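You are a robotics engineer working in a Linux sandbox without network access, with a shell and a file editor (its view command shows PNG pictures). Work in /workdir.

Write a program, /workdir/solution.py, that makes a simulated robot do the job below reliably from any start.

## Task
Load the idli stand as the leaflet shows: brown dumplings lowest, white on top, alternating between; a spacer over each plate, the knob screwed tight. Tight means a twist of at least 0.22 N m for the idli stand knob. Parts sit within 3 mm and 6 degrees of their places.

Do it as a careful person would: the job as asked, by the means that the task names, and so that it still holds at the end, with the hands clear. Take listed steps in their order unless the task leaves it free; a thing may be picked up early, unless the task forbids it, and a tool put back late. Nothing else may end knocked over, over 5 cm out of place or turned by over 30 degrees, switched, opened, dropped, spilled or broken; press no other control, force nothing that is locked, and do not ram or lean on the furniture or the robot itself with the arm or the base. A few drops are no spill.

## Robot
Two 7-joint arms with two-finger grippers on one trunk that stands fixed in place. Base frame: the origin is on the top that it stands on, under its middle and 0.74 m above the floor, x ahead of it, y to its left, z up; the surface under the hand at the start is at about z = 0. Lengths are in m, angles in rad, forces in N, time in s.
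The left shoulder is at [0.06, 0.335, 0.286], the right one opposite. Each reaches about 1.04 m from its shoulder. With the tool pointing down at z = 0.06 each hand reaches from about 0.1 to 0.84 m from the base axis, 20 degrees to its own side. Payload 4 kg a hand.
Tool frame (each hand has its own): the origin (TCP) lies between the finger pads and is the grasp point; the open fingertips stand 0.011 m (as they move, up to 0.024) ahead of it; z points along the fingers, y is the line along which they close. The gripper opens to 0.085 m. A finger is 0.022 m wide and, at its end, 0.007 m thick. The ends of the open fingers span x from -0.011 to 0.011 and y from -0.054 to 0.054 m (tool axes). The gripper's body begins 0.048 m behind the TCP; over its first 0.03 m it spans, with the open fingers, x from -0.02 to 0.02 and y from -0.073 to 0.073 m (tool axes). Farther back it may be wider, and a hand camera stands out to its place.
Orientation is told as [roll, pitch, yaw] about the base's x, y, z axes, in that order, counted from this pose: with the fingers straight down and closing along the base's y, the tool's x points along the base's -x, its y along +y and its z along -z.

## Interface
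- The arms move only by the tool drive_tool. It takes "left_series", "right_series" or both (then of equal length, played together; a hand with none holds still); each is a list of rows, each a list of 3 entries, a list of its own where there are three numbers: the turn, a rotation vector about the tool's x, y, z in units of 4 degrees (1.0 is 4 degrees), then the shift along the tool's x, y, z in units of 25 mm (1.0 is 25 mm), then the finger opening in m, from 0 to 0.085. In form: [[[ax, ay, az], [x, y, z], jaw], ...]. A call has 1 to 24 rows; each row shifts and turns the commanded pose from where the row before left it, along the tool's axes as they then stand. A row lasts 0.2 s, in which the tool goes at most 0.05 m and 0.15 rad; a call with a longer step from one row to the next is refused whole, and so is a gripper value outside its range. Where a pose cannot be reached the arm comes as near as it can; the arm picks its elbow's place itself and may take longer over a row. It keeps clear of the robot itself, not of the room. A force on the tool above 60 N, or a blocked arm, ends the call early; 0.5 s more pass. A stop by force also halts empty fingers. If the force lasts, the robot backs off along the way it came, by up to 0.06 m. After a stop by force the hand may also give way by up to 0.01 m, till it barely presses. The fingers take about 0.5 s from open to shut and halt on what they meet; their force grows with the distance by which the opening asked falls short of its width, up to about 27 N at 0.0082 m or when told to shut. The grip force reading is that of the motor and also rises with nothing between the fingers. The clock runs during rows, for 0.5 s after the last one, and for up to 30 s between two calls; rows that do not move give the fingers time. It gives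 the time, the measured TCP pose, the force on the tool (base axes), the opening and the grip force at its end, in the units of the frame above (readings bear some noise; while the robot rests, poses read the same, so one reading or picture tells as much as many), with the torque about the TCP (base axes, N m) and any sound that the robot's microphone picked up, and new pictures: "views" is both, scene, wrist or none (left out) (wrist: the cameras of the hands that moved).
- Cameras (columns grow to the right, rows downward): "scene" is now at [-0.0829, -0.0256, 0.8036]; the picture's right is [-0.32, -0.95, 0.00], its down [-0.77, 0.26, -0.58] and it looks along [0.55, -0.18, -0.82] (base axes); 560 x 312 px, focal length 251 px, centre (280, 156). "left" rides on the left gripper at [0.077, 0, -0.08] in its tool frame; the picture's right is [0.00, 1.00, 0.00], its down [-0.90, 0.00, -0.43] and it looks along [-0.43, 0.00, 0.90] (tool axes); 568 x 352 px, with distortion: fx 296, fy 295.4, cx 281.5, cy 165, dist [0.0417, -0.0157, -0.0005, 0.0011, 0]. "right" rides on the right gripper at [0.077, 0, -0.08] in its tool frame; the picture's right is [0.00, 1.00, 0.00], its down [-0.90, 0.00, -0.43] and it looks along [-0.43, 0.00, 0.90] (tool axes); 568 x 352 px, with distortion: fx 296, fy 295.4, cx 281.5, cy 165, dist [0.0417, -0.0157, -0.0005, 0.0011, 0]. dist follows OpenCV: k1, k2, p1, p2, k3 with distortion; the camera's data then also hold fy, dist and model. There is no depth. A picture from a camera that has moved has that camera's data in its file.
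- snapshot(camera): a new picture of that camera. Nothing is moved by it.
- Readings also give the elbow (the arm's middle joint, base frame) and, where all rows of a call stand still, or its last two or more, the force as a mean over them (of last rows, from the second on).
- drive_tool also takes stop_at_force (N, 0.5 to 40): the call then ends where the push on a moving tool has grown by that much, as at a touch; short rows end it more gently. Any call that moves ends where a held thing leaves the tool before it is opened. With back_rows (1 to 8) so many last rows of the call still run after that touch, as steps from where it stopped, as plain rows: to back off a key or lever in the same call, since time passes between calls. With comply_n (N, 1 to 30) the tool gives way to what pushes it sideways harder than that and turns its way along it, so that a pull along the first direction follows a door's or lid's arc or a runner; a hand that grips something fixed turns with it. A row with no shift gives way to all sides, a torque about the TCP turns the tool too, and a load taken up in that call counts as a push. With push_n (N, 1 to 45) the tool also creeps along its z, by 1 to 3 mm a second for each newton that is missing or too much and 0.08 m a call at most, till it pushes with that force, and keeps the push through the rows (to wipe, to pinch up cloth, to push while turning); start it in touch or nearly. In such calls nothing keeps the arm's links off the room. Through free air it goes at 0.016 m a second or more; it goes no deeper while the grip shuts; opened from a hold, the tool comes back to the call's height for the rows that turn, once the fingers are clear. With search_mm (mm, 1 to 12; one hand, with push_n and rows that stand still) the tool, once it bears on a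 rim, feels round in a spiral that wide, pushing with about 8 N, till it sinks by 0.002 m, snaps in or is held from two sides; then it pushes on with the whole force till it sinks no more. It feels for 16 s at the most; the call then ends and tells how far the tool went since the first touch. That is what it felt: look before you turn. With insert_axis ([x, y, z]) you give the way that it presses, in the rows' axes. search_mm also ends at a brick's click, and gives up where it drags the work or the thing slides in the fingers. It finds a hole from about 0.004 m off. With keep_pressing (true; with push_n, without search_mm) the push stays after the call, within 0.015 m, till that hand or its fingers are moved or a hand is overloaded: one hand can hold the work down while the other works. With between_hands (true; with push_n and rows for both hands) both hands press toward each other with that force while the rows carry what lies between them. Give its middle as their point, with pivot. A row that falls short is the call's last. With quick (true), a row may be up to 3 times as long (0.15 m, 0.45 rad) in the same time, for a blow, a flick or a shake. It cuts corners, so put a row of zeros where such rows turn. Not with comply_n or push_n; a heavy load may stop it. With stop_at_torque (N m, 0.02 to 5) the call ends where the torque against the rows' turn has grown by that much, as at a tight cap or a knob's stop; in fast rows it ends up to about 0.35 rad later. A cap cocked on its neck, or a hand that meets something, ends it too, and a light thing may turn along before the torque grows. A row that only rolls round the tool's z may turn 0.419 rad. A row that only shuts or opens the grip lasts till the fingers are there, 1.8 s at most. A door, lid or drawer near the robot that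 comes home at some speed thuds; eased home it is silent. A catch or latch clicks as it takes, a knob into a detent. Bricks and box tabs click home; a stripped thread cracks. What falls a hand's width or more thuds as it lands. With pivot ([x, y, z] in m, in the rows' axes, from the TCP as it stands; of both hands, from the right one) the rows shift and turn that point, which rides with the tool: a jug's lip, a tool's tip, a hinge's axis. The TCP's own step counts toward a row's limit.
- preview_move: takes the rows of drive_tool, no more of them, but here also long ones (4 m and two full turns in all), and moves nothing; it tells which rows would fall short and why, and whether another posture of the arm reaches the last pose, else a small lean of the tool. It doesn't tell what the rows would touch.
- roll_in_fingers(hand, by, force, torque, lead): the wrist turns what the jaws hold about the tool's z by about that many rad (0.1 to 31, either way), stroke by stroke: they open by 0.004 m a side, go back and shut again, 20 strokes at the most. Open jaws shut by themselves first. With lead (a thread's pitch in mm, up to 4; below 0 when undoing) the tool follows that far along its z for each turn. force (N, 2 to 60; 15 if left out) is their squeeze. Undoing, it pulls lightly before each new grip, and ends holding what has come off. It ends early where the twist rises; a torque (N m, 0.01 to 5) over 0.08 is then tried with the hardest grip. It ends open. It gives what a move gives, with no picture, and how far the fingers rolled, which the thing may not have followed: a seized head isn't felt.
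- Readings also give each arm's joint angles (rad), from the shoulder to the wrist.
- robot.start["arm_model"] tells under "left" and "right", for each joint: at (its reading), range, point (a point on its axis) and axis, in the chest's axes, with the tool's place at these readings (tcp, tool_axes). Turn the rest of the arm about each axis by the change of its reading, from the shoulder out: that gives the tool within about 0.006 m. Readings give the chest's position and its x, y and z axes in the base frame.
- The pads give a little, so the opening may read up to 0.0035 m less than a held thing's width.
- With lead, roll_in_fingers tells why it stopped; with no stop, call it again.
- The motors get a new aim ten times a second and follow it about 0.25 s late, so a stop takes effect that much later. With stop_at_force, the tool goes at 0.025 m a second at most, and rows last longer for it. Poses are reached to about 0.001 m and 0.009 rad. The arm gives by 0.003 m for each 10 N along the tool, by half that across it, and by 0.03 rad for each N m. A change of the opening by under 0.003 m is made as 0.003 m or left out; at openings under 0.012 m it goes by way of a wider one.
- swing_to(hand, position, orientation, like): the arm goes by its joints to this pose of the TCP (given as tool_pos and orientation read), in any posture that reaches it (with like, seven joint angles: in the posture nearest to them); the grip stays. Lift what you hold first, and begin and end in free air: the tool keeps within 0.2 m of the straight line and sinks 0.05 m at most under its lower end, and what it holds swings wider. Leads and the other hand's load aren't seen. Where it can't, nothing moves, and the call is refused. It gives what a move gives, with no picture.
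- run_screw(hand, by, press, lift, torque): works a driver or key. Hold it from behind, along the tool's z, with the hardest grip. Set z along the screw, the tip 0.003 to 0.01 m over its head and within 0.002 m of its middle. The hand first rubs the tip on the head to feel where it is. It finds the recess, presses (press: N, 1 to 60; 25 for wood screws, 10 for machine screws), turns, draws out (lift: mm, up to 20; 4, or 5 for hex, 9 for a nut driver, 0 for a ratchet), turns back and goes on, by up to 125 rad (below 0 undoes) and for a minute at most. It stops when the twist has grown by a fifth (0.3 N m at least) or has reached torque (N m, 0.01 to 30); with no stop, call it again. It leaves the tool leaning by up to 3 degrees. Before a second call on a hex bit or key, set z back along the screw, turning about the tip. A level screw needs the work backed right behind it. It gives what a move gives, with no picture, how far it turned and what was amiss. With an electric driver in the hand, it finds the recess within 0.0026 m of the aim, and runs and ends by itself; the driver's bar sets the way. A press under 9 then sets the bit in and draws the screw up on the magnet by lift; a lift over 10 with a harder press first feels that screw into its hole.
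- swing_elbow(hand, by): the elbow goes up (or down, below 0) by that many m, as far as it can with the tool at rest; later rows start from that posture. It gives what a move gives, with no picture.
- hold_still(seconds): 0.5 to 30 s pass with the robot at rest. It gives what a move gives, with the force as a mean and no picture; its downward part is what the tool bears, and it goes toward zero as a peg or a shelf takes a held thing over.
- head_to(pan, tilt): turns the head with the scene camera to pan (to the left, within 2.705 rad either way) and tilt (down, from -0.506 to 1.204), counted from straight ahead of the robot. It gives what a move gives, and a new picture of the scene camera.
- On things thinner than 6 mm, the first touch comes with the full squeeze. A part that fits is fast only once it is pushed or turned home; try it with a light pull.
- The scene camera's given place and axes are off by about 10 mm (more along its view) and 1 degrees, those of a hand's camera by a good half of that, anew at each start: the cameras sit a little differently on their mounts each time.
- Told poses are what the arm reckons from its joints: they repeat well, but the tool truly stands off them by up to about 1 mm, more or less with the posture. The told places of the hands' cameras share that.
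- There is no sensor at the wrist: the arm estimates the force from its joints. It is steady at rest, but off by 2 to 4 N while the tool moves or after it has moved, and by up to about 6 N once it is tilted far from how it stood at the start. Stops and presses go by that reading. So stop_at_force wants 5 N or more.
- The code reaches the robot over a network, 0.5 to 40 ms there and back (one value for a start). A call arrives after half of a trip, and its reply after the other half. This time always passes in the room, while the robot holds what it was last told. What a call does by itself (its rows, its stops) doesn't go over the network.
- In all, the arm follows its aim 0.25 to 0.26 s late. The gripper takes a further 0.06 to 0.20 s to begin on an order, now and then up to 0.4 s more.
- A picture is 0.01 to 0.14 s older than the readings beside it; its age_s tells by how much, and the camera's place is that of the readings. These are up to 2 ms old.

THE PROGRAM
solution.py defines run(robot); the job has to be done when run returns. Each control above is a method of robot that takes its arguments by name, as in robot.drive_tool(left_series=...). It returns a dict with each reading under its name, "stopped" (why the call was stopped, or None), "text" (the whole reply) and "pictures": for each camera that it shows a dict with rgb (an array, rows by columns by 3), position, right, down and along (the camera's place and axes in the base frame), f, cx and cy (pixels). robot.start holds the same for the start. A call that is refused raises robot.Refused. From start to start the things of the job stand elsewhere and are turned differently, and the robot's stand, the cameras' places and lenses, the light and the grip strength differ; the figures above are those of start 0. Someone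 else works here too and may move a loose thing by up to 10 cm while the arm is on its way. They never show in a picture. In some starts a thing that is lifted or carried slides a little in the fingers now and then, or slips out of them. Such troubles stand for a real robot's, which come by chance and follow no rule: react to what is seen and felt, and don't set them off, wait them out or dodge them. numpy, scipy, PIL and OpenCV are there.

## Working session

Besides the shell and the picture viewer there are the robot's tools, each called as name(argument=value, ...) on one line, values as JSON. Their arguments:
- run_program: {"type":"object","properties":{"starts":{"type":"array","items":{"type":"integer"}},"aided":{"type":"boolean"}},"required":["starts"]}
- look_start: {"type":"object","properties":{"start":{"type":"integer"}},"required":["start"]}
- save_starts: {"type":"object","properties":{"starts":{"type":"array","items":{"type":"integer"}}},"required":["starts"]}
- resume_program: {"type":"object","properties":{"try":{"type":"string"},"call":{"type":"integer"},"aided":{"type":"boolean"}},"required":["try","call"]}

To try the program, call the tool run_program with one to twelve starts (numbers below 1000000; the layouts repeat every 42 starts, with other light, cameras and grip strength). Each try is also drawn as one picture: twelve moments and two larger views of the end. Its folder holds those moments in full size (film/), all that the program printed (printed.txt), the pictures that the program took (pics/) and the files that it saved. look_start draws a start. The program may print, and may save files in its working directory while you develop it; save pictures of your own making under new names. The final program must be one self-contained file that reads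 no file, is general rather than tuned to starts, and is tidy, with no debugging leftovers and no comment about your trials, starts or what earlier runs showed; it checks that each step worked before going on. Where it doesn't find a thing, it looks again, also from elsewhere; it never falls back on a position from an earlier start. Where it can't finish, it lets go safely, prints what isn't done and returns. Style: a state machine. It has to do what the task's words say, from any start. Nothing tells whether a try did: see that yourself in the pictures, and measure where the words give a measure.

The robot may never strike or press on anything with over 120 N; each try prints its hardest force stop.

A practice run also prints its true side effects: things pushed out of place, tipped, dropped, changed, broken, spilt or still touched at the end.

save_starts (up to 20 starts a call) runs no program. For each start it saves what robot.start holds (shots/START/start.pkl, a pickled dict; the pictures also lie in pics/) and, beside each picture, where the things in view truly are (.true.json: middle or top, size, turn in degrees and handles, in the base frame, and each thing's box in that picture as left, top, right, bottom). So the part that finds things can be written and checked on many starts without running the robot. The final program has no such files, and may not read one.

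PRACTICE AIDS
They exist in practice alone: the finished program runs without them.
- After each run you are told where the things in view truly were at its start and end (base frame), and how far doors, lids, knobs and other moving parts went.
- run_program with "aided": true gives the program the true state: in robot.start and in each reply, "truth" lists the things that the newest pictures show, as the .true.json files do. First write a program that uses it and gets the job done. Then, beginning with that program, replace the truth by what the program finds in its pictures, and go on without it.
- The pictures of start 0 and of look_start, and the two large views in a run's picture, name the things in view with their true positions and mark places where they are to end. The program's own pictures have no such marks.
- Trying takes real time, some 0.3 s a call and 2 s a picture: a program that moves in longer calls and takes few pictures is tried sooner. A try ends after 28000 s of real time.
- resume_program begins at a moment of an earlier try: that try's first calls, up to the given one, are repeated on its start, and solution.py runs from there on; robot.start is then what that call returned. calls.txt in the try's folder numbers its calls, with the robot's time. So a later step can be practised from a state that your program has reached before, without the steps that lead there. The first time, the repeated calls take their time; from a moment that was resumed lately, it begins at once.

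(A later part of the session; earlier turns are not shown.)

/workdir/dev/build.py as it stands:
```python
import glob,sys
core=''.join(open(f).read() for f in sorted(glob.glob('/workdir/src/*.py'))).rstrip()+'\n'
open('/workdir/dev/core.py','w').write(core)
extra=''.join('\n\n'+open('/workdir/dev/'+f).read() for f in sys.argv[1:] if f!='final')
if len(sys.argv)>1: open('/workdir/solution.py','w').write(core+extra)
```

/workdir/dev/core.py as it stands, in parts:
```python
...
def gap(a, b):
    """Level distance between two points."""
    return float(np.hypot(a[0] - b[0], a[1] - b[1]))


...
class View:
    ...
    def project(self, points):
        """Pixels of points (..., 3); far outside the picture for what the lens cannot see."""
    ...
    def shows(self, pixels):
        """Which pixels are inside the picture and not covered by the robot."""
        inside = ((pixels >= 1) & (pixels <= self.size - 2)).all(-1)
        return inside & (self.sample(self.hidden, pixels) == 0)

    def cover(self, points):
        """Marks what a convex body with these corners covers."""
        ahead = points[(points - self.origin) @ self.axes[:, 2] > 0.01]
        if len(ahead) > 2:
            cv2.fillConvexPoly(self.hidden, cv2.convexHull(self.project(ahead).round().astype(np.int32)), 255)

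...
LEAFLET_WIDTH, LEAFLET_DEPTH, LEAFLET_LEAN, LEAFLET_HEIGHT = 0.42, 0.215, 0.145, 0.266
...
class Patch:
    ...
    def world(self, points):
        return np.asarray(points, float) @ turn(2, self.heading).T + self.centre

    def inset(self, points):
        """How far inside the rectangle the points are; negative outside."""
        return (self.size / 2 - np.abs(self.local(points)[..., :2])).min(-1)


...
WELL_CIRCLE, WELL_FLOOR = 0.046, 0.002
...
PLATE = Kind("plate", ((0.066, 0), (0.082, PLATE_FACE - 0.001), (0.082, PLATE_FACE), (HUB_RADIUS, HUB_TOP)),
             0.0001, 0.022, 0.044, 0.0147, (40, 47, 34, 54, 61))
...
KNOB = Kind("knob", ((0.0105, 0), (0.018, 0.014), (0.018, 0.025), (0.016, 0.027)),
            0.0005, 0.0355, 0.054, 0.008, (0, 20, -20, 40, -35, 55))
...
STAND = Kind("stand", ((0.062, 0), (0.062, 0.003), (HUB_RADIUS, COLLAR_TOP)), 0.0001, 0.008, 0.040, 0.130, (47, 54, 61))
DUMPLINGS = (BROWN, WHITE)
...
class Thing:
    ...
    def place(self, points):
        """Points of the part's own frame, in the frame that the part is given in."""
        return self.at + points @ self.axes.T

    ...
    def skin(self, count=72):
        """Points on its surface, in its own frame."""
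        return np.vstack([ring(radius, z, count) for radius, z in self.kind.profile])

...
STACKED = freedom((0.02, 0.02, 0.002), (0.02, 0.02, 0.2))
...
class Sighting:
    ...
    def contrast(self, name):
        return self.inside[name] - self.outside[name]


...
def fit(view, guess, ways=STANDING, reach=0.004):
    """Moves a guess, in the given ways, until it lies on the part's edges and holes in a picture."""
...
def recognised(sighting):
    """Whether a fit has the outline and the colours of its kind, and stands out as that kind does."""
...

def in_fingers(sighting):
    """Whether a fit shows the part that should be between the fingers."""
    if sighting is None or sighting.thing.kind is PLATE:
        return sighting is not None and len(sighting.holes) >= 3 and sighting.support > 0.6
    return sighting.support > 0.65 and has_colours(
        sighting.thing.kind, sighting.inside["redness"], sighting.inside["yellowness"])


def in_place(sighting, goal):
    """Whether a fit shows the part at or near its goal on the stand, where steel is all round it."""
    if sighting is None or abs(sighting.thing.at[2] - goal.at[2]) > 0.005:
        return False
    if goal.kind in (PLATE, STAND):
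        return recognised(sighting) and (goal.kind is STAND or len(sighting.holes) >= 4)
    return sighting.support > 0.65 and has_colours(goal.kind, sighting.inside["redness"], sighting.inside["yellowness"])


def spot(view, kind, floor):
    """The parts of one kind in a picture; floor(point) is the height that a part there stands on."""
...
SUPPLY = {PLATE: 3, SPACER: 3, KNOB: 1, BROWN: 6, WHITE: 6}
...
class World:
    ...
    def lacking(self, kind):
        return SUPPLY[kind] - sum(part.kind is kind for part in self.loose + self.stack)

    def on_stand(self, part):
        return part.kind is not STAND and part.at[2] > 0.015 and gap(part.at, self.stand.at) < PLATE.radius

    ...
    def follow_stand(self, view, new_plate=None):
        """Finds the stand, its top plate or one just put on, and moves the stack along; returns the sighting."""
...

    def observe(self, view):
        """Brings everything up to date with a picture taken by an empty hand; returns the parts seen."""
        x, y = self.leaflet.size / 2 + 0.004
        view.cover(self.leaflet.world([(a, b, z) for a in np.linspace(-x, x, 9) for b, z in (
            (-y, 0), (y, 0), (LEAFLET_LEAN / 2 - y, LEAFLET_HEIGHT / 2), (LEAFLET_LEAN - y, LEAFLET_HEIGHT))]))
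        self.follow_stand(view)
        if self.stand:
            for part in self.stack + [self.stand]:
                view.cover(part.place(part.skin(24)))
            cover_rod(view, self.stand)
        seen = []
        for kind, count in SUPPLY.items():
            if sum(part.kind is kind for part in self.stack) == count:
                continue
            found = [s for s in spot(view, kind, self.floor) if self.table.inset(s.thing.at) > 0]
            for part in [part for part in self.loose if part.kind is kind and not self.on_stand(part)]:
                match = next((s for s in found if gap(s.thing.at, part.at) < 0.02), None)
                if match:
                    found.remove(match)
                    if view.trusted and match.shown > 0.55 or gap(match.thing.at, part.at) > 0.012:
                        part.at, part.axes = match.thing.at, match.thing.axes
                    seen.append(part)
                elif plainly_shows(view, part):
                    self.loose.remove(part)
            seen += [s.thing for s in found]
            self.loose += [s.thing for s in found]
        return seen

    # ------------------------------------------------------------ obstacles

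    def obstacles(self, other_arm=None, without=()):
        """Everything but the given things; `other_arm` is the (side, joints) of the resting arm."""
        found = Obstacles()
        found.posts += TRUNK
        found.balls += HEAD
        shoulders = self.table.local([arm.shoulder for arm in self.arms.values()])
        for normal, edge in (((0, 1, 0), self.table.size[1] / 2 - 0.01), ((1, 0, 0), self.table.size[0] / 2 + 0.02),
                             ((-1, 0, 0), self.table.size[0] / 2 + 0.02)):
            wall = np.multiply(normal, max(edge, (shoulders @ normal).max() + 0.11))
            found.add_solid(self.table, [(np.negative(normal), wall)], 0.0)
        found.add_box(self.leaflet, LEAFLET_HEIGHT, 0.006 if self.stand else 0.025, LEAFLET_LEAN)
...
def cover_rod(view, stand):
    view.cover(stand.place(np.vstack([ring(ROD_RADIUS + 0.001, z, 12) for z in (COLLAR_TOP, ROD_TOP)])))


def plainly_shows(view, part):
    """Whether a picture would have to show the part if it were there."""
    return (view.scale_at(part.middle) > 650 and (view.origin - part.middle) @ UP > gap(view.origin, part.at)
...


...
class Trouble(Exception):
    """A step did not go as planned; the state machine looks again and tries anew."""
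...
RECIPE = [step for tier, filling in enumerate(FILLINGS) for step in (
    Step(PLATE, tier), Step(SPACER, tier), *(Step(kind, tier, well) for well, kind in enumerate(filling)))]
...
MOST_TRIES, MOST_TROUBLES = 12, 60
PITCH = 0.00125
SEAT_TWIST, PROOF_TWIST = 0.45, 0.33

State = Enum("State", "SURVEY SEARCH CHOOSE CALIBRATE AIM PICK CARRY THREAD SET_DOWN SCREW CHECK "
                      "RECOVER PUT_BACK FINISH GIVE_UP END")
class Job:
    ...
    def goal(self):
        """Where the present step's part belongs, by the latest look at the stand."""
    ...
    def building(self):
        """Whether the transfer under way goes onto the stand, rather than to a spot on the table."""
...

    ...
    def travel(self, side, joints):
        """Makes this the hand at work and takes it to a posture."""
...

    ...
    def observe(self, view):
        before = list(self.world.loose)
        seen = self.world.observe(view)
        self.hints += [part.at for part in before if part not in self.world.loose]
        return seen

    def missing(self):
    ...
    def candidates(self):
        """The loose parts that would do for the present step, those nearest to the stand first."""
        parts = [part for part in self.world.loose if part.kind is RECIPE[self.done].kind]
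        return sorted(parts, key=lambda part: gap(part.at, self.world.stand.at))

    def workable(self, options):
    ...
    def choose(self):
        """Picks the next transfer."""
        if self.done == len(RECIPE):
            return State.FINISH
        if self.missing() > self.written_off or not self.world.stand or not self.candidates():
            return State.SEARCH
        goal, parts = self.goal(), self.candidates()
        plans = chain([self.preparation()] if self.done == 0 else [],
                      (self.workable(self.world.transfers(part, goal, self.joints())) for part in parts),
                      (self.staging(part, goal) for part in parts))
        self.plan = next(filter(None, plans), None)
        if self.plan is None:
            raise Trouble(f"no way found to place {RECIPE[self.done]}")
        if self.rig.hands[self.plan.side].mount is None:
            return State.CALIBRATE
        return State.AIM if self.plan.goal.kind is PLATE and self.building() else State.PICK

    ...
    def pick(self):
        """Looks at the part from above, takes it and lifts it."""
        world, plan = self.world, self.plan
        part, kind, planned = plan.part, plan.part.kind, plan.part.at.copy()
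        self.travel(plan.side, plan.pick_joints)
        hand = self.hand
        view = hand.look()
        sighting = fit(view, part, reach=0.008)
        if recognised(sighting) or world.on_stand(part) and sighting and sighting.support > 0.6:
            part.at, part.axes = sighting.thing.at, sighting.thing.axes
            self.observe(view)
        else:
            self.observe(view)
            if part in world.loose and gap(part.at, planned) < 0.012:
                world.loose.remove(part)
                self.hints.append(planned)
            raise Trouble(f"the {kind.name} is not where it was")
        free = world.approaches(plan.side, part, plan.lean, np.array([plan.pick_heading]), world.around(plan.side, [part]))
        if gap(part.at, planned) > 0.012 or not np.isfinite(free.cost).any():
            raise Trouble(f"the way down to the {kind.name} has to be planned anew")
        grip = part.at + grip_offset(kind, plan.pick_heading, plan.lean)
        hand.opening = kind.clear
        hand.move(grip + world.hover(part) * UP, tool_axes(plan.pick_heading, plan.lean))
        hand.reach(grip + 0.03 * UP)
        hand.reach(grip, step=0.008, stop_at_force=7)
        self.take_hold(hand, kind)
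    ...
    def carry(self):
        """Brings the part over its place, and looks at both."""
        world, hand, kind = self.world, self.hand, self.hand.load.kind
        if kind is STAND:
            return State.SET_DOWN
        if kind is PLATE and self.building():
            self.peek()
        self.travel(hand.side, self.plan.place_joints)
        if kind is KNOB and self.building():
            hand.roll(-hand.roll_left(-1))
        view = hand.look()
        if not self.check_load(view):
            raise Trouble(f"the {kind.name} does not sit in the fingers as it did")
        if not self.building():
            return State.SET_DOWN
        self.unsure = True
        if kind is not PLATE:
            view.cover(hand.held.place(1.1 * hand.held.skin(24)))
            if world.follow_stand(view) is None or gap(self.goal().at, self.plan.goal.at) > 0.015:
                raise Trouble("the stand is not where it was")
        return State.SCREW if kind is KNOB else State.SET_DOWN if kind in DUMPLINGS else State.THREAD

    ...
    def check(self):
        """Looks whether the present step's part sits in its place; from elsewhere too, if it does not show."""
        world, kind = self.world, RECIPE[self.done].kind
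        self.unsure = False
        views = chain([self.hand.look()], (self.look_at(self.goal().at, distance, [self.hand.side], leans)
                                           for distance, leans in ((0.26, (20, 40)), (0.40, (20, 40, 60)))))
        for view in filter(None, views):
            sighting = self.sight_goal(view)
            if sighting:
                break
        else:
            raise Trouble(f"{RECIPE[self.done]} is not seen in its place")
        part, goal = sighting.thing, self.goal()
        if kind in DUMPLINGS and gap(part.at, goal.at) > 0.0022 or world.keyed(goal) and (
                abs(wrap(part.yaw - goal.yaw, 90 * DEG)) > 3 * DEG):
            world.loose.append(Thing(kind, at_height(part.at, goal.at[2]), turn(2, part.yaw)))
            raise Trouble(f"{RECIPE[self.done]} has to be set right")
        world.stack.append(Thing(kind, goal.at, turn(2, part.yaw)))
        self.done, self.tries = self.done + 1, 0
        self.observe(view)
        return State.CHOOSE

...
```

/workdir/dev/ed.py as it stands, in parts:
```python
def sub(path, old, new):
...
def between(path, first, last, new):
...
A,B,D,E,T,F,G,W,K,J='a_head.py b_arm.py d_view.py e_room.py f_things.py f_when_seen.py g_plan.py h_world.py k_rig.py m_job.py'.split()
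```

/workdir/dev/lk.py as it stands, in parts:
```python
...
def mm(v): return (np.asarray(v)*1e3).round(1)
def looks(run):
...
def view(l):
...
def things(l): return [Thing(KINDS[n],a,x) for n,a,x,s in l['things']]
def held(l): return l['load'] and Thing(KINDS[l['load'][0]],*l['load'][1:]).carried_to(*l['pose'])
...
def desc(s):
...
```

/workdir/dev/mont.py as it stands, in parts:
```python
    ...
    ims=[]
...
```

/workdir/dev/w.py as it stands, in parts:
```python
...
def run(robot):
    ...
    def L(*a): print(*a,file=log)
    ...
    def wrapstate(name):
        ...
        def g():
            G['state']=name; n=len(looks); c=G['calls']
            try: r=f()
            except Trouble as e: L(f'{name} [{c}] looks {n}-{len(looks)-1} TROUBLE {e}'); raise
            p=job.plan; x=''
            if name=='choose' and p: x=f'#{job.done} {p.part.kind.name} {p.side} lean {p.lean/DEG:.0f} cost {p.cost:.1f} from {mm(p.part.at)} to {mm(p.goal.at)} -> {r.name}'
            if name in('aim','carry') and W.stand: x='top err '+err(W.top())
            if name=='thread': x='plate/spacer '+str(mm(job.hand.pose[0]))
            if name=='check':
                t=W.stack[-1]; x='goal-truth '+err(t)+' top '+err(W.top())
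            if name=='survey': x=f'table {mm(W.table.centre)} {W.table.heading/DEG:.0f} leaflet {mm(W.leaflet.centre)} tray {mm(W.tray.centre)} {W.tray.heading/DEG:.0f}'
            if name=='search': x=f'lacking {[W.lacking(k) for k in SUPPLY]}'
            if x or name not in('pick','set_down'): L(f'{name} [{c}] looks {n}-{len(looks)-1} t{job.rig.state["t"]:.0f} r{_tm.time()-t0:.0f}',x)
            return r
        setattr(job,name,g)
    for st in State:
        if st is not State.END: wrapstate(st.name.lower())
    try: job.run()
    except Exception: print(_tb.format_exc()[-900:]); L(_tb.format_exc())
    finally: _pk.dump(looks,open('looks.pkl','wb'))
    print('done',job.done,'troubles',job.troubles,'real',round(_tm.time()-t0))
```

```bash
cd /workdir; grep -v "^recover" runs/028_start4/log.txt | sed 's/drive_tool stopped in //; s/the force on the tool changed by as much as/force/' | cut -c1-170 | tail -n +151 | grep -v "part err\|hold" | head -50; python3 dev/lk.py 28 21 17 71 72 99 101
```

```text
search [473] looks 114-141 t981 r612 lacking [0, 0, -1, 1, 0]
choose [539] looks 142-141 t981 r613 #8 brown dumpling left lean 10 cost 2.8 from [ 266.3 -179.8    4. ] to [503.4 224.4  68. ] -> PICK
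   load 143 True before [0.  0.5 0.8] tilt0/6 after [ 0.2 -0.1  1.2] tilt0/6 w 0.0323 1.8
carry [549] looks 143-143 t1009 r632 top err [-0.2 -0.9  0. ] yaw0.0 tilt0/0
     * 553 row 5 (left hand): the held thing left the tool; the commanded p  [502.5 223.8 119.5] F [1.1, -2.9, 2.6] Tz -0.35 w 0.0328 2.2
set_down [552] looks 144-143 TROUBLE the brown dumpling slipped
   load 144 False before [ 1.8  6.3 -9.5] tilt0/39 after [ 1.8  6.3 -9.5] tilt0/39 w 0.0328 2.2
put_back [555] looks 145-144 t1020 r641 
choose [568] looks 146-145 t1029 r649 #8 brown dumpling left lean 10 cost 2.8 from [ 267.2 -179.7    4. ] to [ 274.  -188.5    4. ] -> SEARCH
search [568] looks 146-173 t1202 r779 lacking [0, 0, -1, 1, 0]
choose [634] looks 174-173 t1202 r780 #8 brown dumpling left lean -10 cost 3.6 from [ 273.5 -189.     4. ] to [504.  224.7  68. ] -> PICK
   load 175 True before [0.5 0.4 0.2] tilt0/0 after [ 0.9 -0.  -1.2] tilt0/0 w 0.0323 1.9
carry [646] looks 175-175 t1225 r794 top err [-0.2 -1.   0. ] yaw0.3 tilt0/0
     * 650 row 5 (left hand): the held thing left the tool; the commanded p  [503.5 223.7 121.8] F [-0.5, -3.4, 1.7] Tz -0.05 w 0.0328 2.2
set_down [649] looks 176-175 TROUBLE the brown dumpling slipped
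   load 176 True before [ 2.1  6.6 -9.7] tilt0/39 after [  1.3   5.5 -11.6] tilt0/39 w 0.0328 2.2
   load 177 False before [  1.1   5.1 -11.8] tilt0/39 after [  1.1   5.1 -11.8] tilt0/39 w 0.0323 0.8
carry [652] looks 177-177 TROUBLE the brown dumpling does not sit in the fingers as it did
   load 178 False before [  1.1   5.1 -11.8] tilt0/39 after [  1.1   5.1 -11.8] tilt0/39 w 0.0323 0.8
     * 656 drive_tool  ['heard: thud'] [504.3 224.4 225.4] F [0.2, -2.5, 1.8] Tz -0.08 w 0.0444 0.1
check [658] looks 179-179 TROUBLE brown dumpling of tier 2 has to be set right
choose [662] looks 180-179 t1237 r806 #8 brown dumpling left lean 10 cost 3.6 from [506.4 227.9  68. ] to [504.  224.7  68. ] -> PICK
     * 671 row 3 (left hand): the held thing left the tool; the commanded p  [509.2 231.7 140.3] F [0.7, -2.6, -2.0] Tz -0.09 w 0.0323 0.2
pick [662] looks 180-180 TROUBLE the brown dumpling slipped
   load 181 False before [ 1.4  2.6 35.3] tilt0/0 after [ 1.4  2.6 35.3] tilt0/0 w 0.0323 0.2
choose [675] looks 182-181 t1253 r819 #8 brown dumpling left lean 10 cost 3.6 from [509.4 230.4  68. ] to [504.  224.7  68. ] -> SEARCH
search [675] looks 182-209 TROUBLE nothing found for brown dumpling of tier 2
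choose [743] looks 210-209 t1396 r917 #8 brown dumpling left lean 10 cost 3.6 from [509.4 230.4  68. ] to [504.  224.7  68. ] -> SEARCH
search [743] looks 210-233 TROUBLE nothing found for brown dumpling of tier 2
give_up [801] looks 234-233 t1533 r1009 
```

View /workdir/dev/m1.png

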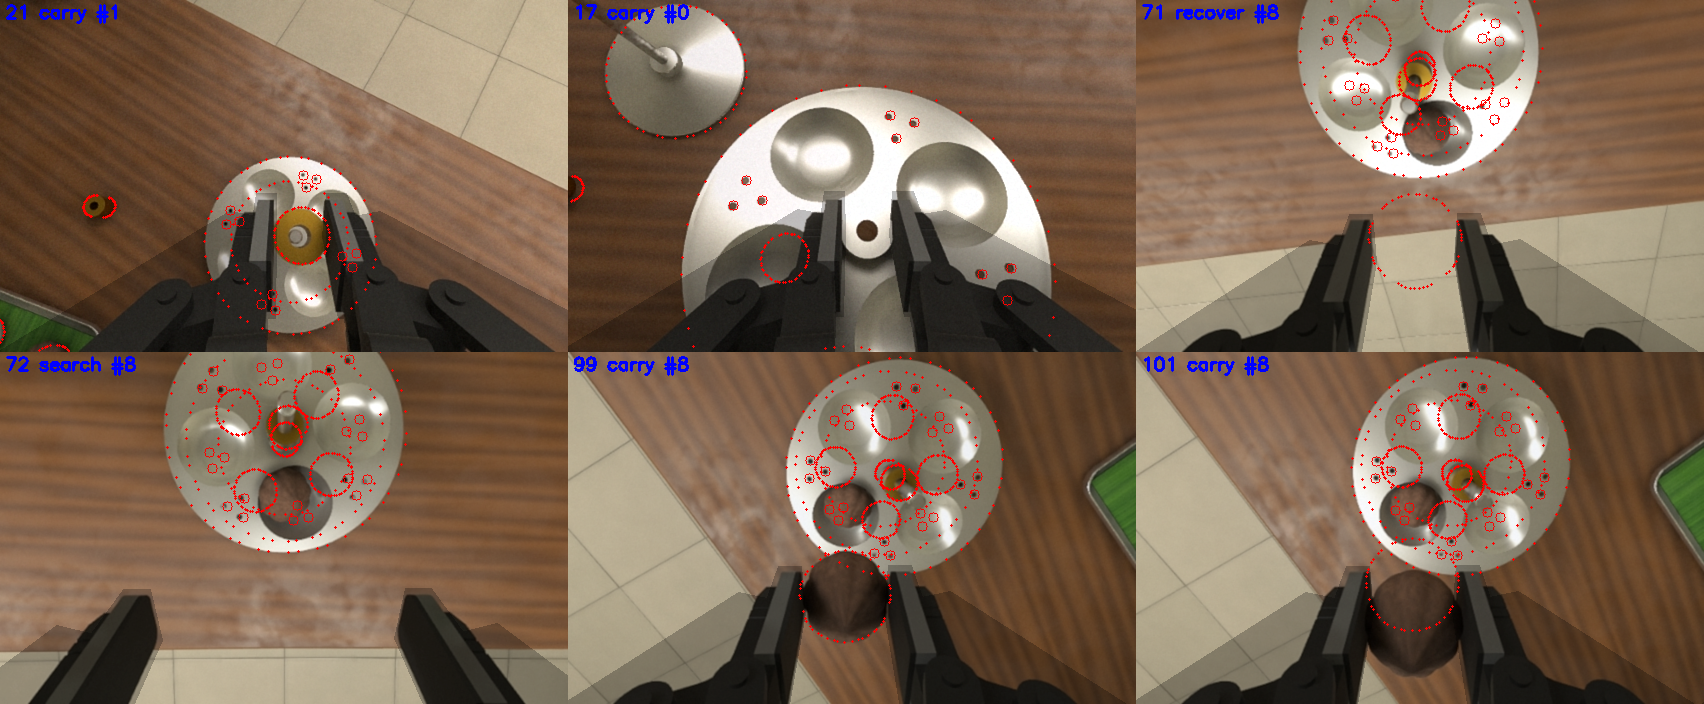

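```bash
cd /workdir/dev; cat > t4.py <<'EOF'
from lk import *
ls=looks(28)
for i in (21,23,68):
    l=ls[i]; v=view(l); h=held(l); v.cover(h.place(1.1*h.skin(24)))
    top=[t for t,s in zip(things(l),l['things']) if s[3] and t.kind is PLATE][-1]
    print(i,desc(fit(v,top,STACKED,0.007)))
for i in range(2,len(ls)-1):
    a,b=things(ls[i]),things(ls[i+1])
    if ls[i]['state'] in('pick',) or 1:
        for t,s in zip(a,ls[i]['things']):
            if not s[3] and not any(u.kind is t.kind and gap(u.at,t.at)<0.03 for u in b) and not (ls[i]['state']=='pick' and gap(t.at,ls[i]['pose'][0])<0.03):
                v=view(ls[i]); print(i,ls[i]['state'],'removed',t.kind.name,mm(t.at),v.project(t.middle).round(),desc(fit(v,t,reach=0.005)))
        for t,s in zip(b,ls[i+1]['things']):
            if i>8 and not s[3] and not any(u.kind is t.kind and gap(u.at,t.at)<0.03 for u in a):
                v=view(ls[i]); print(i,ls[i]['state'],'added',t.kind.name,mm(t.at),v.project(t.middle).round(),desc(fit(v,t,reach=0.005)))
EOF
python3 t4.py | cut -c1-230 | head -50
```

```text
21 plate at [509.3 179.9  20.6] yaw 11.7 tilt 0.4 shown 0.54 sup 1.00 holes 3 in [4.98, 0.16, 0.05, 0.06] dl 0.57 dw -0.42
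23 plate at [509.1 179.8  21.1] yaw 11.4 tilt 0.6 shown 0.52 sup 1.00 holes 4 in [5.03, 0.15, 0.05, 0.05] dl 0.53 dw -0.41
68 plate at [508.1 179.4  65.6] yaw 54.8 tilt 1.6 shown 0.48 sup 1.00 holes 7 in [5.08, 0.14, 0.05, 0.05] dl 0.43 dw -0.40
2 search removed brown dumpling [ 399.1 -157.2    4. ] [193. 228.] brown dumpling at [ 400.8 -162.     4. ] yaw -0.7 tilt 0.0 shown 1.00 sup 0.73 holes 0 in [4.07, 0.54, 0.3, -0.04] dl 0.28 dw 0.12
6 search removed spacer [323.9 107.6   0. ] [207. 310.] spacer at [322.3 107.1  -0. ] yaw 1.8 tilt 0.0 shown 1.00 sup 0.44 holes 0 in [4.81, 0.37, 0.19, 0.02] dl 0.14 dw -0.06
36 search removed spacer [318.7 108.6   0. ] [413. 218.] spacer at [319.  108.7   0. ] yaw 0.2 tilt 0.0 shown 0.90 sup 1.00 holes 0 in [5.04, 0.31, 0.08, 0.18] dl 0.33 dw -0.08
36 search added brown dumpling [373.4 -30.4   4. ] [275. 144.] brown dumpling at [373.4 -30.4   4. ] yaw -0.7 tilt 0.0 shown 1.00 sup 1.00 holes 0 in [4.4, 0.52, 0.28, -0.04] dl 0.13 dw 0.18
37 search added spacer [318.7 108.1   0. ] [422.  59.] spacer at [318.7 108.1   0. ] yaw -2.7 tilt 0.0 shown 1.00 sup 1.00 holes 0 in [3.76, 1.62, 0.35, 0.9] dl -0.52 dw 0.89
43 check removed knob [610.9  15.    0. ] [ 56. 173.] knob at [611.8  14.6   0. ] yaw -34.9 tilt 0.0 shown 1.00 sup 0.94 holes 0 in [3.78, 0.2, 0.04, 0.11] dl -0.43 dw -0.56
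44 search added knob [610.8  16.7   0. ] [277. 146.] knob at [610.8  16.7   0. ] yaw 2.0 tilt 0.0 shown 1.00 sup 1.00 holes 0 in [4.0, 0.1, 0.02, 0.06] dl -0.35 dw -0.48
45 pick removed white dumpling [383.  -94.7   4. ] [280. 262.] white dumpling at [383.5 -95.1   4. ] yaw 0.1 tilt 0.0 shown 1.00 sup 0.94 holes 0 in [5.08, 0.2, 0.03, 0.13] dl 0.08 dw 0.11
48 search added white dumpling [383. -95.   4.] [278. 143.] white dumpling at [383. -95.   4.] yaw -1.3 tilt 0.0 shown 1.00 sup 1.00 holes 0 in [5.28, 0.17, 0.03, 0.11] dl 1.06 dw -0.18
49 pick removed white dumpling [236.5 -53.4   4. ] [326. 221.] white dumpling at [236.8 -53.8   4. ] yaw 0.7 tilt 0.0 shown 1.00 sup 0.98 holes 0 in [5.02, 0.21, 0.02, 0.15] dl 0.25 dw 0.11
50 recover added brown dumpling [ 249.8 -120.5    4. ] [279. 176.] brown dumpling at [ 246.  -120.3    4. ] yaw 0.4 tilt 0.0 shown 1.00 sup 1.00 holes 0 in [4.07, 0.55, 0.27, 0.0] dl -0.52 dw 0.43
52 search added white dumpling [236.8 -53.7   4. ] [278. 143.] white dumpling at [236.8 -53.7   4. ] yaw -0.6 tilt 0.0 shown 1.00 sup 1.00 holes 0 in [5.22, 0.18, 0.03, 0.11] dl 1.08 dw -0.18
61 search added plate [ 656.5 -136.     0. ] [288. 139.] plate at [ 656.5 -136.     0. ] yaw 33.7 tilt 0.0 shown 1.00 sup 1.00 holes 12 in [4.97, 0.21, 0.05, 0.1] dl 0.69 dw -0.44
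74 search removed knob [608.9  14.2   0. ] [223. 259.] knob at [611.4  17.7   0. ] yaw 17.9 tilt 0.0 shown 1.00 sup 1.00 holes 0 in [4.42, 0.06, 0.01, 0.04] dl -0.19 dw -0.35
75 search added knob [610.8  15.5   0. ] [218.  76.] knob at [610.8  15.4   0. ] yaw 14.2 tilt 0.0 shown 1.00 sup 1.00 holes 0 in [3.91, 0.16, 0.04, 0.09] dl -0.37 dw -0.56
102 recover added brown dumpling [ 262.7 -187.4    4. ] [761. 147.] None
104 pick removed white dumpling [236.7 -54.2   4. ] [337. 320.] white dumpling at [236.9 -54.2   4. ] yaw -0.6 tilt 0.0 shown 1.00 sup 0.96 holes 0 in [4.92, 0.22, 0.02, 0.18] dl 0.61 dw 0.07
108 recover added brown dumpling [ 260.9 -181.1    4. ] [755. 147.] None
109 set_down added white dumpling [236.9 -54.    4. ] [360. 302.] white dumpling at [236.8 -54.    4. ] yaw -0.7 tilt 0.0 shown 1.00 sup 0.92 holes 0 in [5.0, 0.22, 0.02, 0.16] dl 0.57 dw 0.08
112 recover added brown dumpling [ 262.  -175.1    4. ] [118. 576.] None
113 set_down removed white dumpling [383.1 -95.4   4. ] [ 61. 112.] white dumpling at [383.3 -95.3   4. ] yaw -0.1 tilt 0.0 shown 1.00 sup 1.00 holes 0 in [5.15, 0.2, 0.03, 0.14] dl 0.32 dw 0.05
115 search added white dumpling [383.5 -94.8   4. ] [277. 144.] white dumpling at [383.5 -94.8   4. ] yaw 0.7 tilt 0.0 shown 1.00 sup 1.00 holes 0 in [5.35, 0.17, 0.03, 0.11] dl 1.07 dw -0.19
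117 search removed knob [611.4  15.    0. ] [80. 54.] knob at [612.7  16.9  -0. ] yaw -22.6 tilt 0.0 shown 1.00 sup 1.00 holes 0 in [4.35, 0.06, 0.01, 0.05] dl -0.28 dw -0.40
119 search added knob [610.6  15.7   0. ] [362. 166.] knob at [610.6  15.7   0. ] yaw -14.1 tilt 0.0 shown 1.00 sup 1.00 holes 0 in [3.85, 0.17, 0.04, 0.1] dl -0.39 dw -0.57
140 search added knob [ 43.9 -33.1   0. ] [215. 174.] knob at [ 44.  -33.4   0. ] yaw -0.1 tilt 0.0 shown 0.46 sup 0.86 holes 0 in [3.7, -0.03, -0.03, 0.02] dl -0.34 dw -0.72
142 pick removed white dumpling [383.  -95.1   4. ] [ 81. 229.] white dumpling at [383.1 -95.6   4. ] yaw -0.8 tilt 0.0 shown 1.00 sup 0.96 holes 0 in [5.15, 0.21, 0.03, 0.15] dl 0.31 dw 0.08
144 recover added brown dumpling [ 267.2 -179.7    4. ] [125. 581.] None
146 search added white dumpling [383. -95.   4.] [277. 144.] white dumpling at [383. -95.   4.] yaw 1.0 tilt 0.0 shown 1.00 sup 1.00 holes 0 in [5.33, 0.17, 0.03, 0.11] dl 1.07 dw -0.19
147 search removed knob [609.1  17.    0. ] [512. 240.] knob at [611.9  13.2   0. ] yaw 20.3 tilt 0.0 shown 1.00 sup 1.00 holes 0 in [3.84, 0.19, 0.04, 0.1] dl -0.42 dw -0.58
149 search added knob [611.2  14.4   0. ] [463. 183.] knob at [611.2  14.4   0. ] yaw -26.3 tilt 0.0 shown 1.00 sup 1.00 holes 0 in [3.71, 0.2, 0.04, 0.1] dl -0.39 dw -0.61
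150 search removed knob [611.2  14.4   0. ] [149. 173.] knob at [611.5  17.8   0. ] yaw -16.6 tilt 0.0 shown 1.00 sup 0.98 holes 0 in [4.55, 0.06, 0.01, 0.04] dl -0.17 dw -0.36
151 search added knob [610.9  15.5   0. ] [362. 168.] knob at [610.9  15.5   0. ] yaw 0.8 tilt 0.0 shown 1.00 sup 1.00 holes 0 in [3.99, 0.16, 0.03, 0.1] dl -0.37 dw -0.57
159 search removed spacer [504.2 -86.1   0. ] [148. 148.] spacer at [504.9 -86.3   0. ] yaw 0.7 tilt 0.0 shown 1.00 sup 1.00 holes 0 in [4.98, 1.14, 0.19, 0.82] dl 0.29 dw 0.70
160 search added spacer [504.8 -86.6   0. ] [398. 144.] spacer at [504.8 -86.6   0. ] yaw -0.1 tilt 0.0 shown 1.00 sup 0.98 holes 0 in [4.28, 1.53, 0.29, 0.91] dl 0.01 dw 0.78
179 check added brown dumpling [506.4 227.9  68. ] [277. 102.] brown dumpling at [507.4 230.1  68. ] yaw 1.9 tilt 0.0 shown 1.00 sup 0.92 holes 0 in [4.45, 0.43, 0.23, -0.03] dl -0.03 dw 0.28
186 search removed knob [609.3  17.1   0. ] [221. 261.] knob at [611.5  17.7   0. ] yaw -12.4 tilt 0.0 shown 1.00 sup 1.00 holes 0 in [4.55, 0.06, 0.01, 0.04] dl -0.18 dw -0.35
187 search added knob [611.   15.2   0. ] [217.  75.] knob at [611.   15.2   0. ] yaw -3.5 tilt 0.0 shown 1.00 sup 1.00 holes 0 in [3.85, 0.16, 0.03, 0.1] dl -0.36 dw -0.57
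201 search removed white dumpling [236.2 -53.9   4. ] [385. 242.] white dumpling at [236.9 -54.2   4. ] yaw -1.8 tilt 0.0 shown 0.83 sup 0.97 holes 0 in [4.97, 0.21, 0.02, 0.17] dl 0.32 dw 0.08
202 search added white dumpling [236.9 -53.9   4. ] [209. 186.] white dumpling at [236.9 -53.8   4. ] yaw -1.0 tilt 0.0 shown 1.00 sup 1.00 holes 0 in [5.28, 0.17, 0.03, 0.11] dl 1.21 dw -0.26
210 search removed knob [609.4  17.1   0. ] [202. 249.] knob at [610.9  17.9   0. ] yaw -3.7 tilt 0.0 shown 1.00 sup 1.00 holes 0 in [4.56, 0.06, 0.01, 0.05] dl -0.18 dw -0.35
211 search added knob [610.8  15.3   0. ] [244.  58.] knob at [610.8  15.3   0. ] yaw 8.6 tilt 0.0 shown 1.00 sup 1.00 holes 0 in [3.81, 0.17, 0.04, 0.1] dl -0.37 dw -0.56
```

```bash
cd /workdir/dev; python3 - <<'EOF'
from ed import *
sub(F,'''def in_fingers(sighting):''','''def confirmed(sighting):
    """Whether a fit bears out a part that is known to be about there; glare may wash out its colours."""
    return recognised(sighting) or sighting is not None and sighting.shown > 0.45 and sighting.support > 0.85 and (
        abs(sighting.contrast("light")) + abs(sighting.contrast("warmth")) > 0.12)


def in_fingers(sighting):''')
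sub(F,'''        return recognised(sighting) and (goal.kind is STAND or len(sighting.holes) >= 4)
''','''        return recognised(sighting) and (goal.kind is STAND or len(sighting.holes) >= 3)
''')
between(W,'    def observe(self, view):','    # ------------------------------------------------------------ obstacles','''    def observe(self, view):
        """Brings everything up to date with a picture taken by an empty hand."""
        x, y = self.leaflet.size / 2 + 0.004
        view.cover(self.leaflet.world([(a, b, z) for a in np.linspace(-x, x, 9) for b, z in (
            (-y, 0), (y, 0), (LEAFLET_LEAN / 2 - y, LEAFLET_HEIGHT / 2), (LEAFLET_LEAN - y, LEAFLET_HEIGHT))]))
        sighting = self.follow_stand(view)
        if self.stand:
            cover_rod(view, self.stand)
            if sighting and self.top().kind is PLATE:
                self.find_strays(view)
            for part in self.stack + [self.stand]:
                view.cover(part.place(part.skin(24)))
        for part in [part for part in self.loose if not self.on_stand(part) and view.shows(view.project(part.middle))]:
            sighting = fit(view, part, reach=0.005 if view.trusted else 0.012)
            if not confirmed(sighting):
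                if plainly_shows(view, part):
                    self.loose.remove(part)
            elif view.trusted and sighting.shown > 0.55:
                part.at, part.axes = sighting.thing.at, sighting.thing.axes
        for kind, count in SUPPLY.items():
            if sum(part.kind is kind for part in self.stack) < count:
                self.loose += [s.thing for s in spot(view, kind, self.floor) if self.is_new(s.thing)]

    def is_new(self, part):
        """Whether a part that was seen is none of the known ones, and lies where a part can lie."""
        return (self.table.inset(part.at) > 0 and gap(part.at, (0, 0)) > 0.085
                and all(gap(part.at, other.at) > (0.024 if other.kind is part.kind else 0.012) for other in self.loose))

    def find_strays(self, view):
        """Notes the dumplings that have fallen onto the top plate."""
        top = self.top()
        for kind in DUMPLINGS:
            if self.lacking(kind) > 0:
                for sighting in spot(view, kind, lambda _: top.at[2] + WELL_FLOOR):
                    part = sighting.thing
                    if gap(part.at, top.at) < PLATE.radius and self.is_new(part) and all(
                            gap(part.at, other.at) > 0.02 or other.at[2] < top.at[2] for other in self.stack):
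                        self.loose.append(part)

''')
sub(W,'''        return part.kind is not STAND and part.at[2] > 0.015 and gap(part.at, self.stand.at) < PLATE.radius''',
'''        return part.kind is not STAND and part.at[2] > 0.015''')
sub(J,'''        seen = self.world.observe(view)
        self.hints += [part.at for part in before if part not in self.world.loose]
        return seen
''','''        self.world.observe(view)
        self.hints += [part.at for part in before if part not in self.world.loose]
''')
sub(J,'''        if recognised(sighting) or world.on_stand(part) and sighting and sighting.support > 0.6:
            part.at, part.axes = sighting.thing.at, sighting.thing.axes
            self.observe(view)
        else:
            self.observe(view)
            if part in world.loose and gap(part.at, planned) < 0.012:
                world.loose.remove(part)
                self.hints.append(planned)
            raise Trouble(f"the {kind.name} is not where it was")
''','''        if not (confirmed(sighting) or world.on_stand(part) and sighting and sighting.support > 0.6):
            if part in world.loose:
                world.loose.remove(part)
            self.hints.append(planned)
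            self.observe(view)
            raise Trouble(f"the {kind.name} is not where it was")
        part.at, part.axes = sighting.thing.at, sighting.thing.axes
        self.observe(view)
''')
sub(J,'''        goal, parts = self.goal(), self.candidates()
''','''        goal, parts = self.goal(), self.candidates()
        if self.world.on_stand(parts[0]) and goal.kind in DUMPLINGS and gap(parts[0].at, goal.at) < SNUG:
            self.world.loose.remove(parts[0])
            return State.CHECK
''')
sub(J,'''        """The loose parts that would do for the present step, those nearest to the stand first."""
        parts = [part for part in self.world.loose if part.kind is RECIPE[self.done].kind]
        return sorted(parts, key=lambda part: gap(part.at, self.world.stand.at))
''','''        """The loose parts that would do for the present step: any on the stand, or else all; the nearest first."""
        parts = [part for part in self.world.loose if part.kind is RECIPE[self.done].kind]
        return sorted(list(filter(self.world.on_stand, parts)) or parts, key=lambda part: gap(part.at, self.goal().at))
''')
sub(J,'gap(part.at, goal.at) > 0.0022 or','gap(part.at, goal.at) > SNUG or')
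sub(J,'''PITCH = 0.00125
''','''SNUG = 0.0022               # how near to the middle of its well a dumpling has to be seen
PITCH = 0.00125
''')
sub(J,'''        self.unsure = True
        if kind is not PLATE:''','''        self.unsure = True
        if kind is not PLATE:''')
sub(J,'''        if not self.building():
            return State.SET_DOWN
        self.unsure = True
''','''        if not self.building():
            return State.SET_DOWN
''')
sub(J,'''        self.travel(hand.side, self.plan.place_joints)
        if kind is KNOB''','''        self.travel(hand.side, self.plan.place_joints)
        self.unsure = self.building()
        if kind is KNOB''')
sub(J,'''            if sighting:
                break
        else:
            raise Trouble(f"{RECIPE[self.done]} is not seen in its place")''','''            if sighting:
                break
        else:
            self.hints.append(world.stand.at)
            raise Trouble(f"{RECIPE[self.done]} is not seen in its place")''')
sub('./w.py',"""            except Trouble as e: L(f'{name} [{c}] looks {n}-{len(looks)-1} TROUBLE {e}'); raise""",
"""            except Trouble as e: L(f'{name} [{c}] looks {n}-{len(looks)-1} TROUBLE {e}',[(t.kind.name,mm(t.at).tolist(),t.raw['tilt']) for t in G['truth'] if t.raw['tilt']>2]); raise""")
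sub('./w.py',"""    print('done',job.done""","""    print('tilted',[(t.kind.name,mm(t.at).tolist(),t.raw['tilt']) for t in G['truth'] if t.raw['tilt']>2])
    print('done',job.done""")
EOF
cd ..; python3 dev/build.py w.py
```

```text
(no output)
```

run_program(starts=[1,2,3,6], aided=true)

```text
start 1: the program ran to its end; ended at 842 s after 353 calls; force stops 0; side effects: none; picture: runs/029_start1/film.png
truly, at the start (base frame, m): idli stand foot middle [0.226, 0.198, 0.081], turned 11.0 degrees; idli plate middle [0.218, 0.379, 0.013], turned -80.0 degrees; brass spacer middle [0.409, 0.117, 0.009], turned -147.0 degrees; ragi dumpling middle [0.269, 0.041, 0.021], turned -94.0 degrees; ragi dumpling middle [0.332, -0.031, 0.021], turned -57.0 degrees; ragi dumpling middle [0.395, -0.104, 0.021], turned -20.0 degrees; ragi dumpling middle [0.255, -0.162, 0.021], turned 17.0 degrees; idli plate middle [0.42, 0.38, 0.013], turned -70.0 degrees; brass spacer middle [0.13, -0.044, 0.009], turned 18.0 degrees; ragi dumpling middle [0.405, 0.032, 0.021], turned 54.0 degrees; rice dumpling middle [0.264, -0.027, 0.021], turned 91.0 degrees; ragi dumpling middle [0.327, -0.099, 0.021], turned 128.0 degrees; rice dumpling middle [0.391, -0.172, 0.021], turned 165.0 degrees; idli plate middle [0.24, 0.61, 0.013], turned -124.0 degrees; brass spacer middle [0.383, 0.233, 0.009], turned -159.0 degrees; rice dumpling middle [0.337, 0.037, 0.021], turned -158.0 degrees
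truly, at the end (base frame, m): idli stand foot middle [0.226, 0.198, 0.081], turned 11.0 degrees; idli plate middle [0.218, 0.379, 0.013], turned -80.0 degrees; brass spacer middle [0.409, 0.117, 0.009], turned -147.0 degrees; ragi dumpling middle [0.269, 0.041, 0.021], turned -94.0 degrees; ragi dumpling middle [0.332, -0.031, 0.021], turned -57.0 degrees; ragi dumpling middle [0.395, -0.104, 0.021], turned -20.0 degrees; ragi dumpling middle [0.255, -0.162, 0.021], turned 17.0 degrees; idli plate middle [0.42, 0.38, 0.013], turned -70.0 degrees; brass spacer middle [0.13, -0.044, 0.009], turned 18.0 degrees; ragi dumpling middle [0.405, 0.032, 0.021], turned 54.0 degrees; rice dumpling middle [0.264, -0.027, 0.021], turned 91.0 degrees; ragi dumpling middle [0.327, -0.099, 0.021], turned 128.0 degrees; rice dumpling middle [0.391, -0.172, 0.021], turned 165.0 degrees; idli plate middle [0.24, 0.61, 0.013], turned -124.0 degrees; brass spacer middle [0.383, 0.233, 0.009], turned -159.0 degrees; rice dumpling middle [0.337, 0.037, 0.021], turned -158.0 degrees
SEARCH: no free way for the right arm
SEARCH: no free way for the right arm
SEARCH: no free way for the right arm
SEARCH: no free way for the right arm
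SEARCH: no free way for the right arm
SEARCH: no free way for the right arm
SEARCH: no free way for the right arm
SEARCH: no free way for the right arm
SEARCH: no free way for the right arm
SEARCH: no free way for the right arm
SEARCH: no free way for the right arm
SEARCH: no free way for the right arm
SEARCH: no free way for the right arm
Not done: plate of tier 1 and the 18 steps after it.
tilted []
done 0 troubles 13 real 725

start 2: the program ran to its end; ended at 1338 s after 762 calls; force stops 0; side effects: idli dumpling9 broken; picture: runs/029_start2/film.png
truly, at the start (base frame, m): idli stand foot middle [0.357, 0.129, 0.081], turned -96.0 degrees; idli plate middle [0.266, 0.371, 0.013], turned -88.0 degrees; brass spacer middle [0.214, 0.168, 0.009], turned 59.0 degrees; ragi dumpling middle [0.333, -0.04, 0.021], turned -83.0 degrees; ragi dumpling middle [0.409, -0.098, 0.021], turned -46.0 degrees; ragi dumpling middle [0.485, -0.157, 0.021], turned -9.0 degrees; ragi dumpling middle [0.359, -0.242, 0.021], turned 28.0 degrees; idli plate middle [0.47, 0.33, 0.013], turned -70.0 degrees; brass spacer middle [0.257, 0.049, 0.009], turned -88.0 degrees; ragi dumpling middle [0.468, -0.022, 0.021], turned 65.0 degrees; rice dumpling middle [0.342, -0.107, 0.021], turned 102.0 degrees; ragi dumpling middle [0.418, -0.166, 0.021], turned 139.0 degrees; rice dumpling middle [0.494, -0.224, 0.021], turned 176.0 degrees; idli plate middle [0.295, 0.633, 0.013], turned 159.0 degrees; brass spacer middle [0.15, 0.051, 0.009], turned 4.0 degrees; rice dumpling middle [0.4, -0.031, 0.021], turned -147.0 degrees
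truly, at the end (base frame, m): idli stand foot middle [0.359, 0.131, 0.081], turned -104.0 degrees; idli plate middle [0.359, 0.132, 0.079], turned -93.0 degrees; brass spacer middle [0.359, 0.132, 0.145], turned 18.0 degrees; ragi dumpling middle [0.393, 0.163, 0.085], turned 14.0 degrees; ragi dumpling middle [0.324, 0.102, 0.085], turned -10.0 degrees; idli plate middle [0.359, 0.131, 0.035], turned -48.0 degrees; rice dumpling middle [0.36, 0.178, 0.129], turned 55.0 degrees; rice dumpling middle [0.405, 0.129, 0.129], turned -154.0 degrees; idli plate middle [0.359, 0.131, 0.123], turned -138.0 degrees; rice dumpling middle [0.328, 0.166, 0.085], turned -134.0 degrees; rice dumpling middle [0.314, 0.134, 0.129], turned -99.0 degrees; rice dumpling middle [0.357, 0.085, 0.129], turned -15.0 degrees; idli stand knob middle [0.359, 0.131, 0.17], turned 125.0 degrees
PICK: the plate is not where it was
PICK: the brown dumpling is not where it was
CARRY: the stand is not where it was
CARRY: the stand is not where it was
CARRY: the stand is not where it was
CARRY: the stand is not where it was
CARRY: the stand is not where it was
CARRY: the stand is not where it was
CARRY: the stand is not where it was
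CARRY: the stand is not where it was
CARRY: the stand is not where it was
CARRY: the stand is not where it was
PICK: the brown dumpling is not where it was
CARRY: the white dumpling does not sit in the fingers as it did
CHECK: white dumpling of tier 2 is not seen in its place
PICK: the plate is not where it was
PICK: the knob is not where it was
SCREW: the right hand did not get there (it fell short)
The idli stand is loaded and its knob is tight.
tilted []
done 19 troubles 18 real 885

start 3: the program ran to its end; ended at 1465 s after 902 calls; force stops 0; side effects: none; picture: runs/029_start3/film.png
truly, at the start (base frame, m): idli stand foot middle [0.271, 0.196, 0.081], turned 176.0 degrees; idli plate middle [0.203, 0.394, 0.013], turned -93.0 degrees; ragi dumpling middle [0.271, -0.004, 0.021], turned -87.0 degrees; ragi dumpling middle [0.343, -0.068, 0.021], turned -50.0 degrees; ragi dumpling middle [0.415, -0.132, 0.021], turned -13.0 degrees; ragi dumpling middle [0.283, -0.208, 0.021], turned 24.0 degrees; idli plate middle [0.42, 0.38, 0.013], turned -70.0 degrees; ragi dumpling middle [0.407, 0.004, 0.021], turned 61.0 degrees; rice dumpling middle [0.275, -0.072, 0.021], turned 98.0 degrees; ragi dumpling middle [0.347, -0.136, 0.021], turned 135.0 degrees; rice dumpling middle [0.419, -0.199, 0.021], turned 172.0 degrees; idli plate middle [0.403, 0.641, 0.013], turned 166.0 degrees; rice dumpling middle [0.339, 0.0, 0.021], turned -151.0 degrees; rice dumpling middle [0.411, -0.064, 0.021], turned -114.0 degrees; rice dumpling middle [0.279, -0.14, 0.021], turned -77.0 degrees; rice dumpling middle [0.351, -0.204, 0.021], turned -40.0 degrees
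truly, at the end (base frame, m): idli plate middle [0.275, 0.196, 0.035], turned -85.0 degrees; ragi dumpling middle [0.271, 0.241, 0.084], turned 16.0 degrees; idli plate middle [0.275, 0.196, 0.079], turned -41.0 degrees; rice dumpling middle [0.303, 0.23, 0.128], turned 178.0 degrees; idli plate middle [0.275, 0.196, 0.123], turned -84.0 degrees; brass spacer middle [0.275, 0.196, 0.145], turned 110.0 degrees; rice dumpling middle [0.24, 0.224, 0.128], turned -84.0 degrees; rice dumpling middle [0.247, 0.161, 0.128], turned -74.0 degrees; rice dumpling middle [0.311, 0.167, 0.128], turned -128.0 degrees; idli stand knob middle [0.274, 0.196, 0.169], turned -57.0 degrees
THREAD: the plate does not go down the rod
PICK: the fingers did not shut on the spacer
PICK: the spacer is not where it was
CHECK: brown dumpling of tier 1 has to be set right
PICK: the way down to the brown dumpling has to be planned anew
SET_DOWN: the brown dumpling slipped
CHECK: brown dumpling of tier 1 has to be set right
PICK: the brown dumpling slipped
PICK: the brown dumpling slipped
CARRY: the brown dumpling does not sit in the fingers as it did
CHECK: brown dumpling of tier 2 is not seen in its place
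PICK: the brown dumpling is not where it was
PICK: the white dumpling slipped
CARRY: the right arm's swing was stopped (stopped (right hand): the held thing left the tool; the commanded pose is now the measured one)
SET_DOWN: the white dumpling slipped
SET_DOWN: the brown dumpling slipped
CARRY: the brown dumpling does not sit in the fingers as it did
CHECK: brown dumpling of tier 2 has to be set right
THREAD: the plate does not go down the rod
THREAD: the plate does not go down the rod
PICK: the white dumpling slipped
PICK: the white dumpling slipped
SCREW: the left hand did not get there (it fell short)
The idli stand is loaded and its knob is tight.
tilted []
done 19 troubles 23 real 981

start 6: the program ran to its end; ended at 1576 s after 964 calls; force stops 0; side effects: none; picture: runs/029_start6/film.png
truly, at the start (base frame, m): idli stand foot middle [0.311, 0.17, 0.081], turned -92.0 degrees; idli plate middle [0.231, 0.348, 0.013], turned -88.0 degrees; ragi dumpling middle [0.277, 0.017, 0.021], turned -99.0 degrees; ragi dumpling middle [0.334, -0.061, 0.021], turned -62.0 degrees; ragi dumpling middle [0.392, -0.138, 0.021], turned -25.0 degrees; ragi dumpling middle [0.247, -0.185, 0.021], turned 12.0 degrees; idli plate middle [0.42, 0.38, 0.013], turned -70.0 degrees; ragi dumpling middle [0.412, -0.004, 0.021], turned 49.0 degrees; rice dumpling middle [0.267, -0.051, 0.021], turned 86.0 degrees; ragi dumpling middle [0.324, -0.128, 0.021], turned 123.0 degrees; rice dumpling middle [0.381, -0.205, 0.021], turned 160.0 degrees; idli plate middle [0.35, 0.62, 0.013], turned -101.0 degrees; brass spacer middle [0.068, 0.236, 0.009], turned -111.0 degrees; rice dumpling middle [0.345, 0.006, 0.021], turned -163.0 degrees; rice dumpling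 middle [0.402, -0.071, 0.021], turned -126.0 degrees; rice dumpling middle [0.257, -0.118, 0.021], turned -89.0 degrees
truly, at the end (base frame, m): idli stand foot middle [0.312, 0.171, 0.081], turned -92.0 degrees; idli plate middle [0.312, 0.171, 0.035], turned -90.0 degrees; ragi dumpling middle [0.313, 0.217, 0.085], turned -49.0 degrees; idli plate middle [0.312, 0.171, 0.079], turned -46.0 degrees; brass spacer middle [0.313, 0.172, 0.145], turned -13.0 degrees; rice dumpling middle [0.345, 0.204, 0.129], turned 159.0 degrees; idli plate middle [0.312, 0.172, 0.123], turned 179.0 degrees; rice dumpling middle [0.266, 0.171, 0.085], turned -132.0 degrees; rice dumpling middle [0.281, 0.205, 0.129], turned -105.0 degrees; rice dumpling middle [0.28, 0.14, 0.129], turned -119.0 degrees; rice dumpling middle [0.345, 0.139, 0.129], turned -100.0 degrees; idli stand knob middle [0.312, 0.171, 0.17], turned 14.0 degrees
SEARCH: no free way for the right arm
SEARCH: no free way for the right arm
CARRY: the stand is not where it was
CARRY: the stand is not where it was
THREAD: the spacer does not go down the rod
THREAD: the spacer does not go down the rod
PICK: the fingers did not shut on the spacer
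PICK: the spacer is not where it was
CARRY: the stand is not where it was
CARRY: the stand is not where it was
CARRY: the stand is not where it was
CARRY: the stand is not where it was
CHECK: brown dumpling of tier 1 has to be set right
PICK: the brown dumpling is not where it was
SET_DOWN: the brown dumpling slipped
CARRY: the brown dumpling does not sit in the fingers as it did
SET_DOWN: the brown dumpling slipped
SET_DOWN: the brown dumpling slipped
CARRY: the brown dumpling does not sit in the fingers as it did
CHECK: brown dumpling of tier 1 has to be set right
PICK: the plate slipped
PICK: the plate slipped
PICK: the spacer slipped
CALIBRATE: the plate to measure the camera by is not where it was
PICK: the brown dumpling slipped
PICK: the white dumpling is not where it was
PICK: the white dumpling slipped
CARRY: the stand is not where it was
CARRY: the stand is not where it was
PICK: the white dumpling slipped
SCREW: the right hand did not get there (it fell short)
The idli stand is loaded and its knob is tight.
tilted [('brown dumpling', [280.0, 205.0, 20.5], 135)]
done 19 troubles 31 real 1063
```

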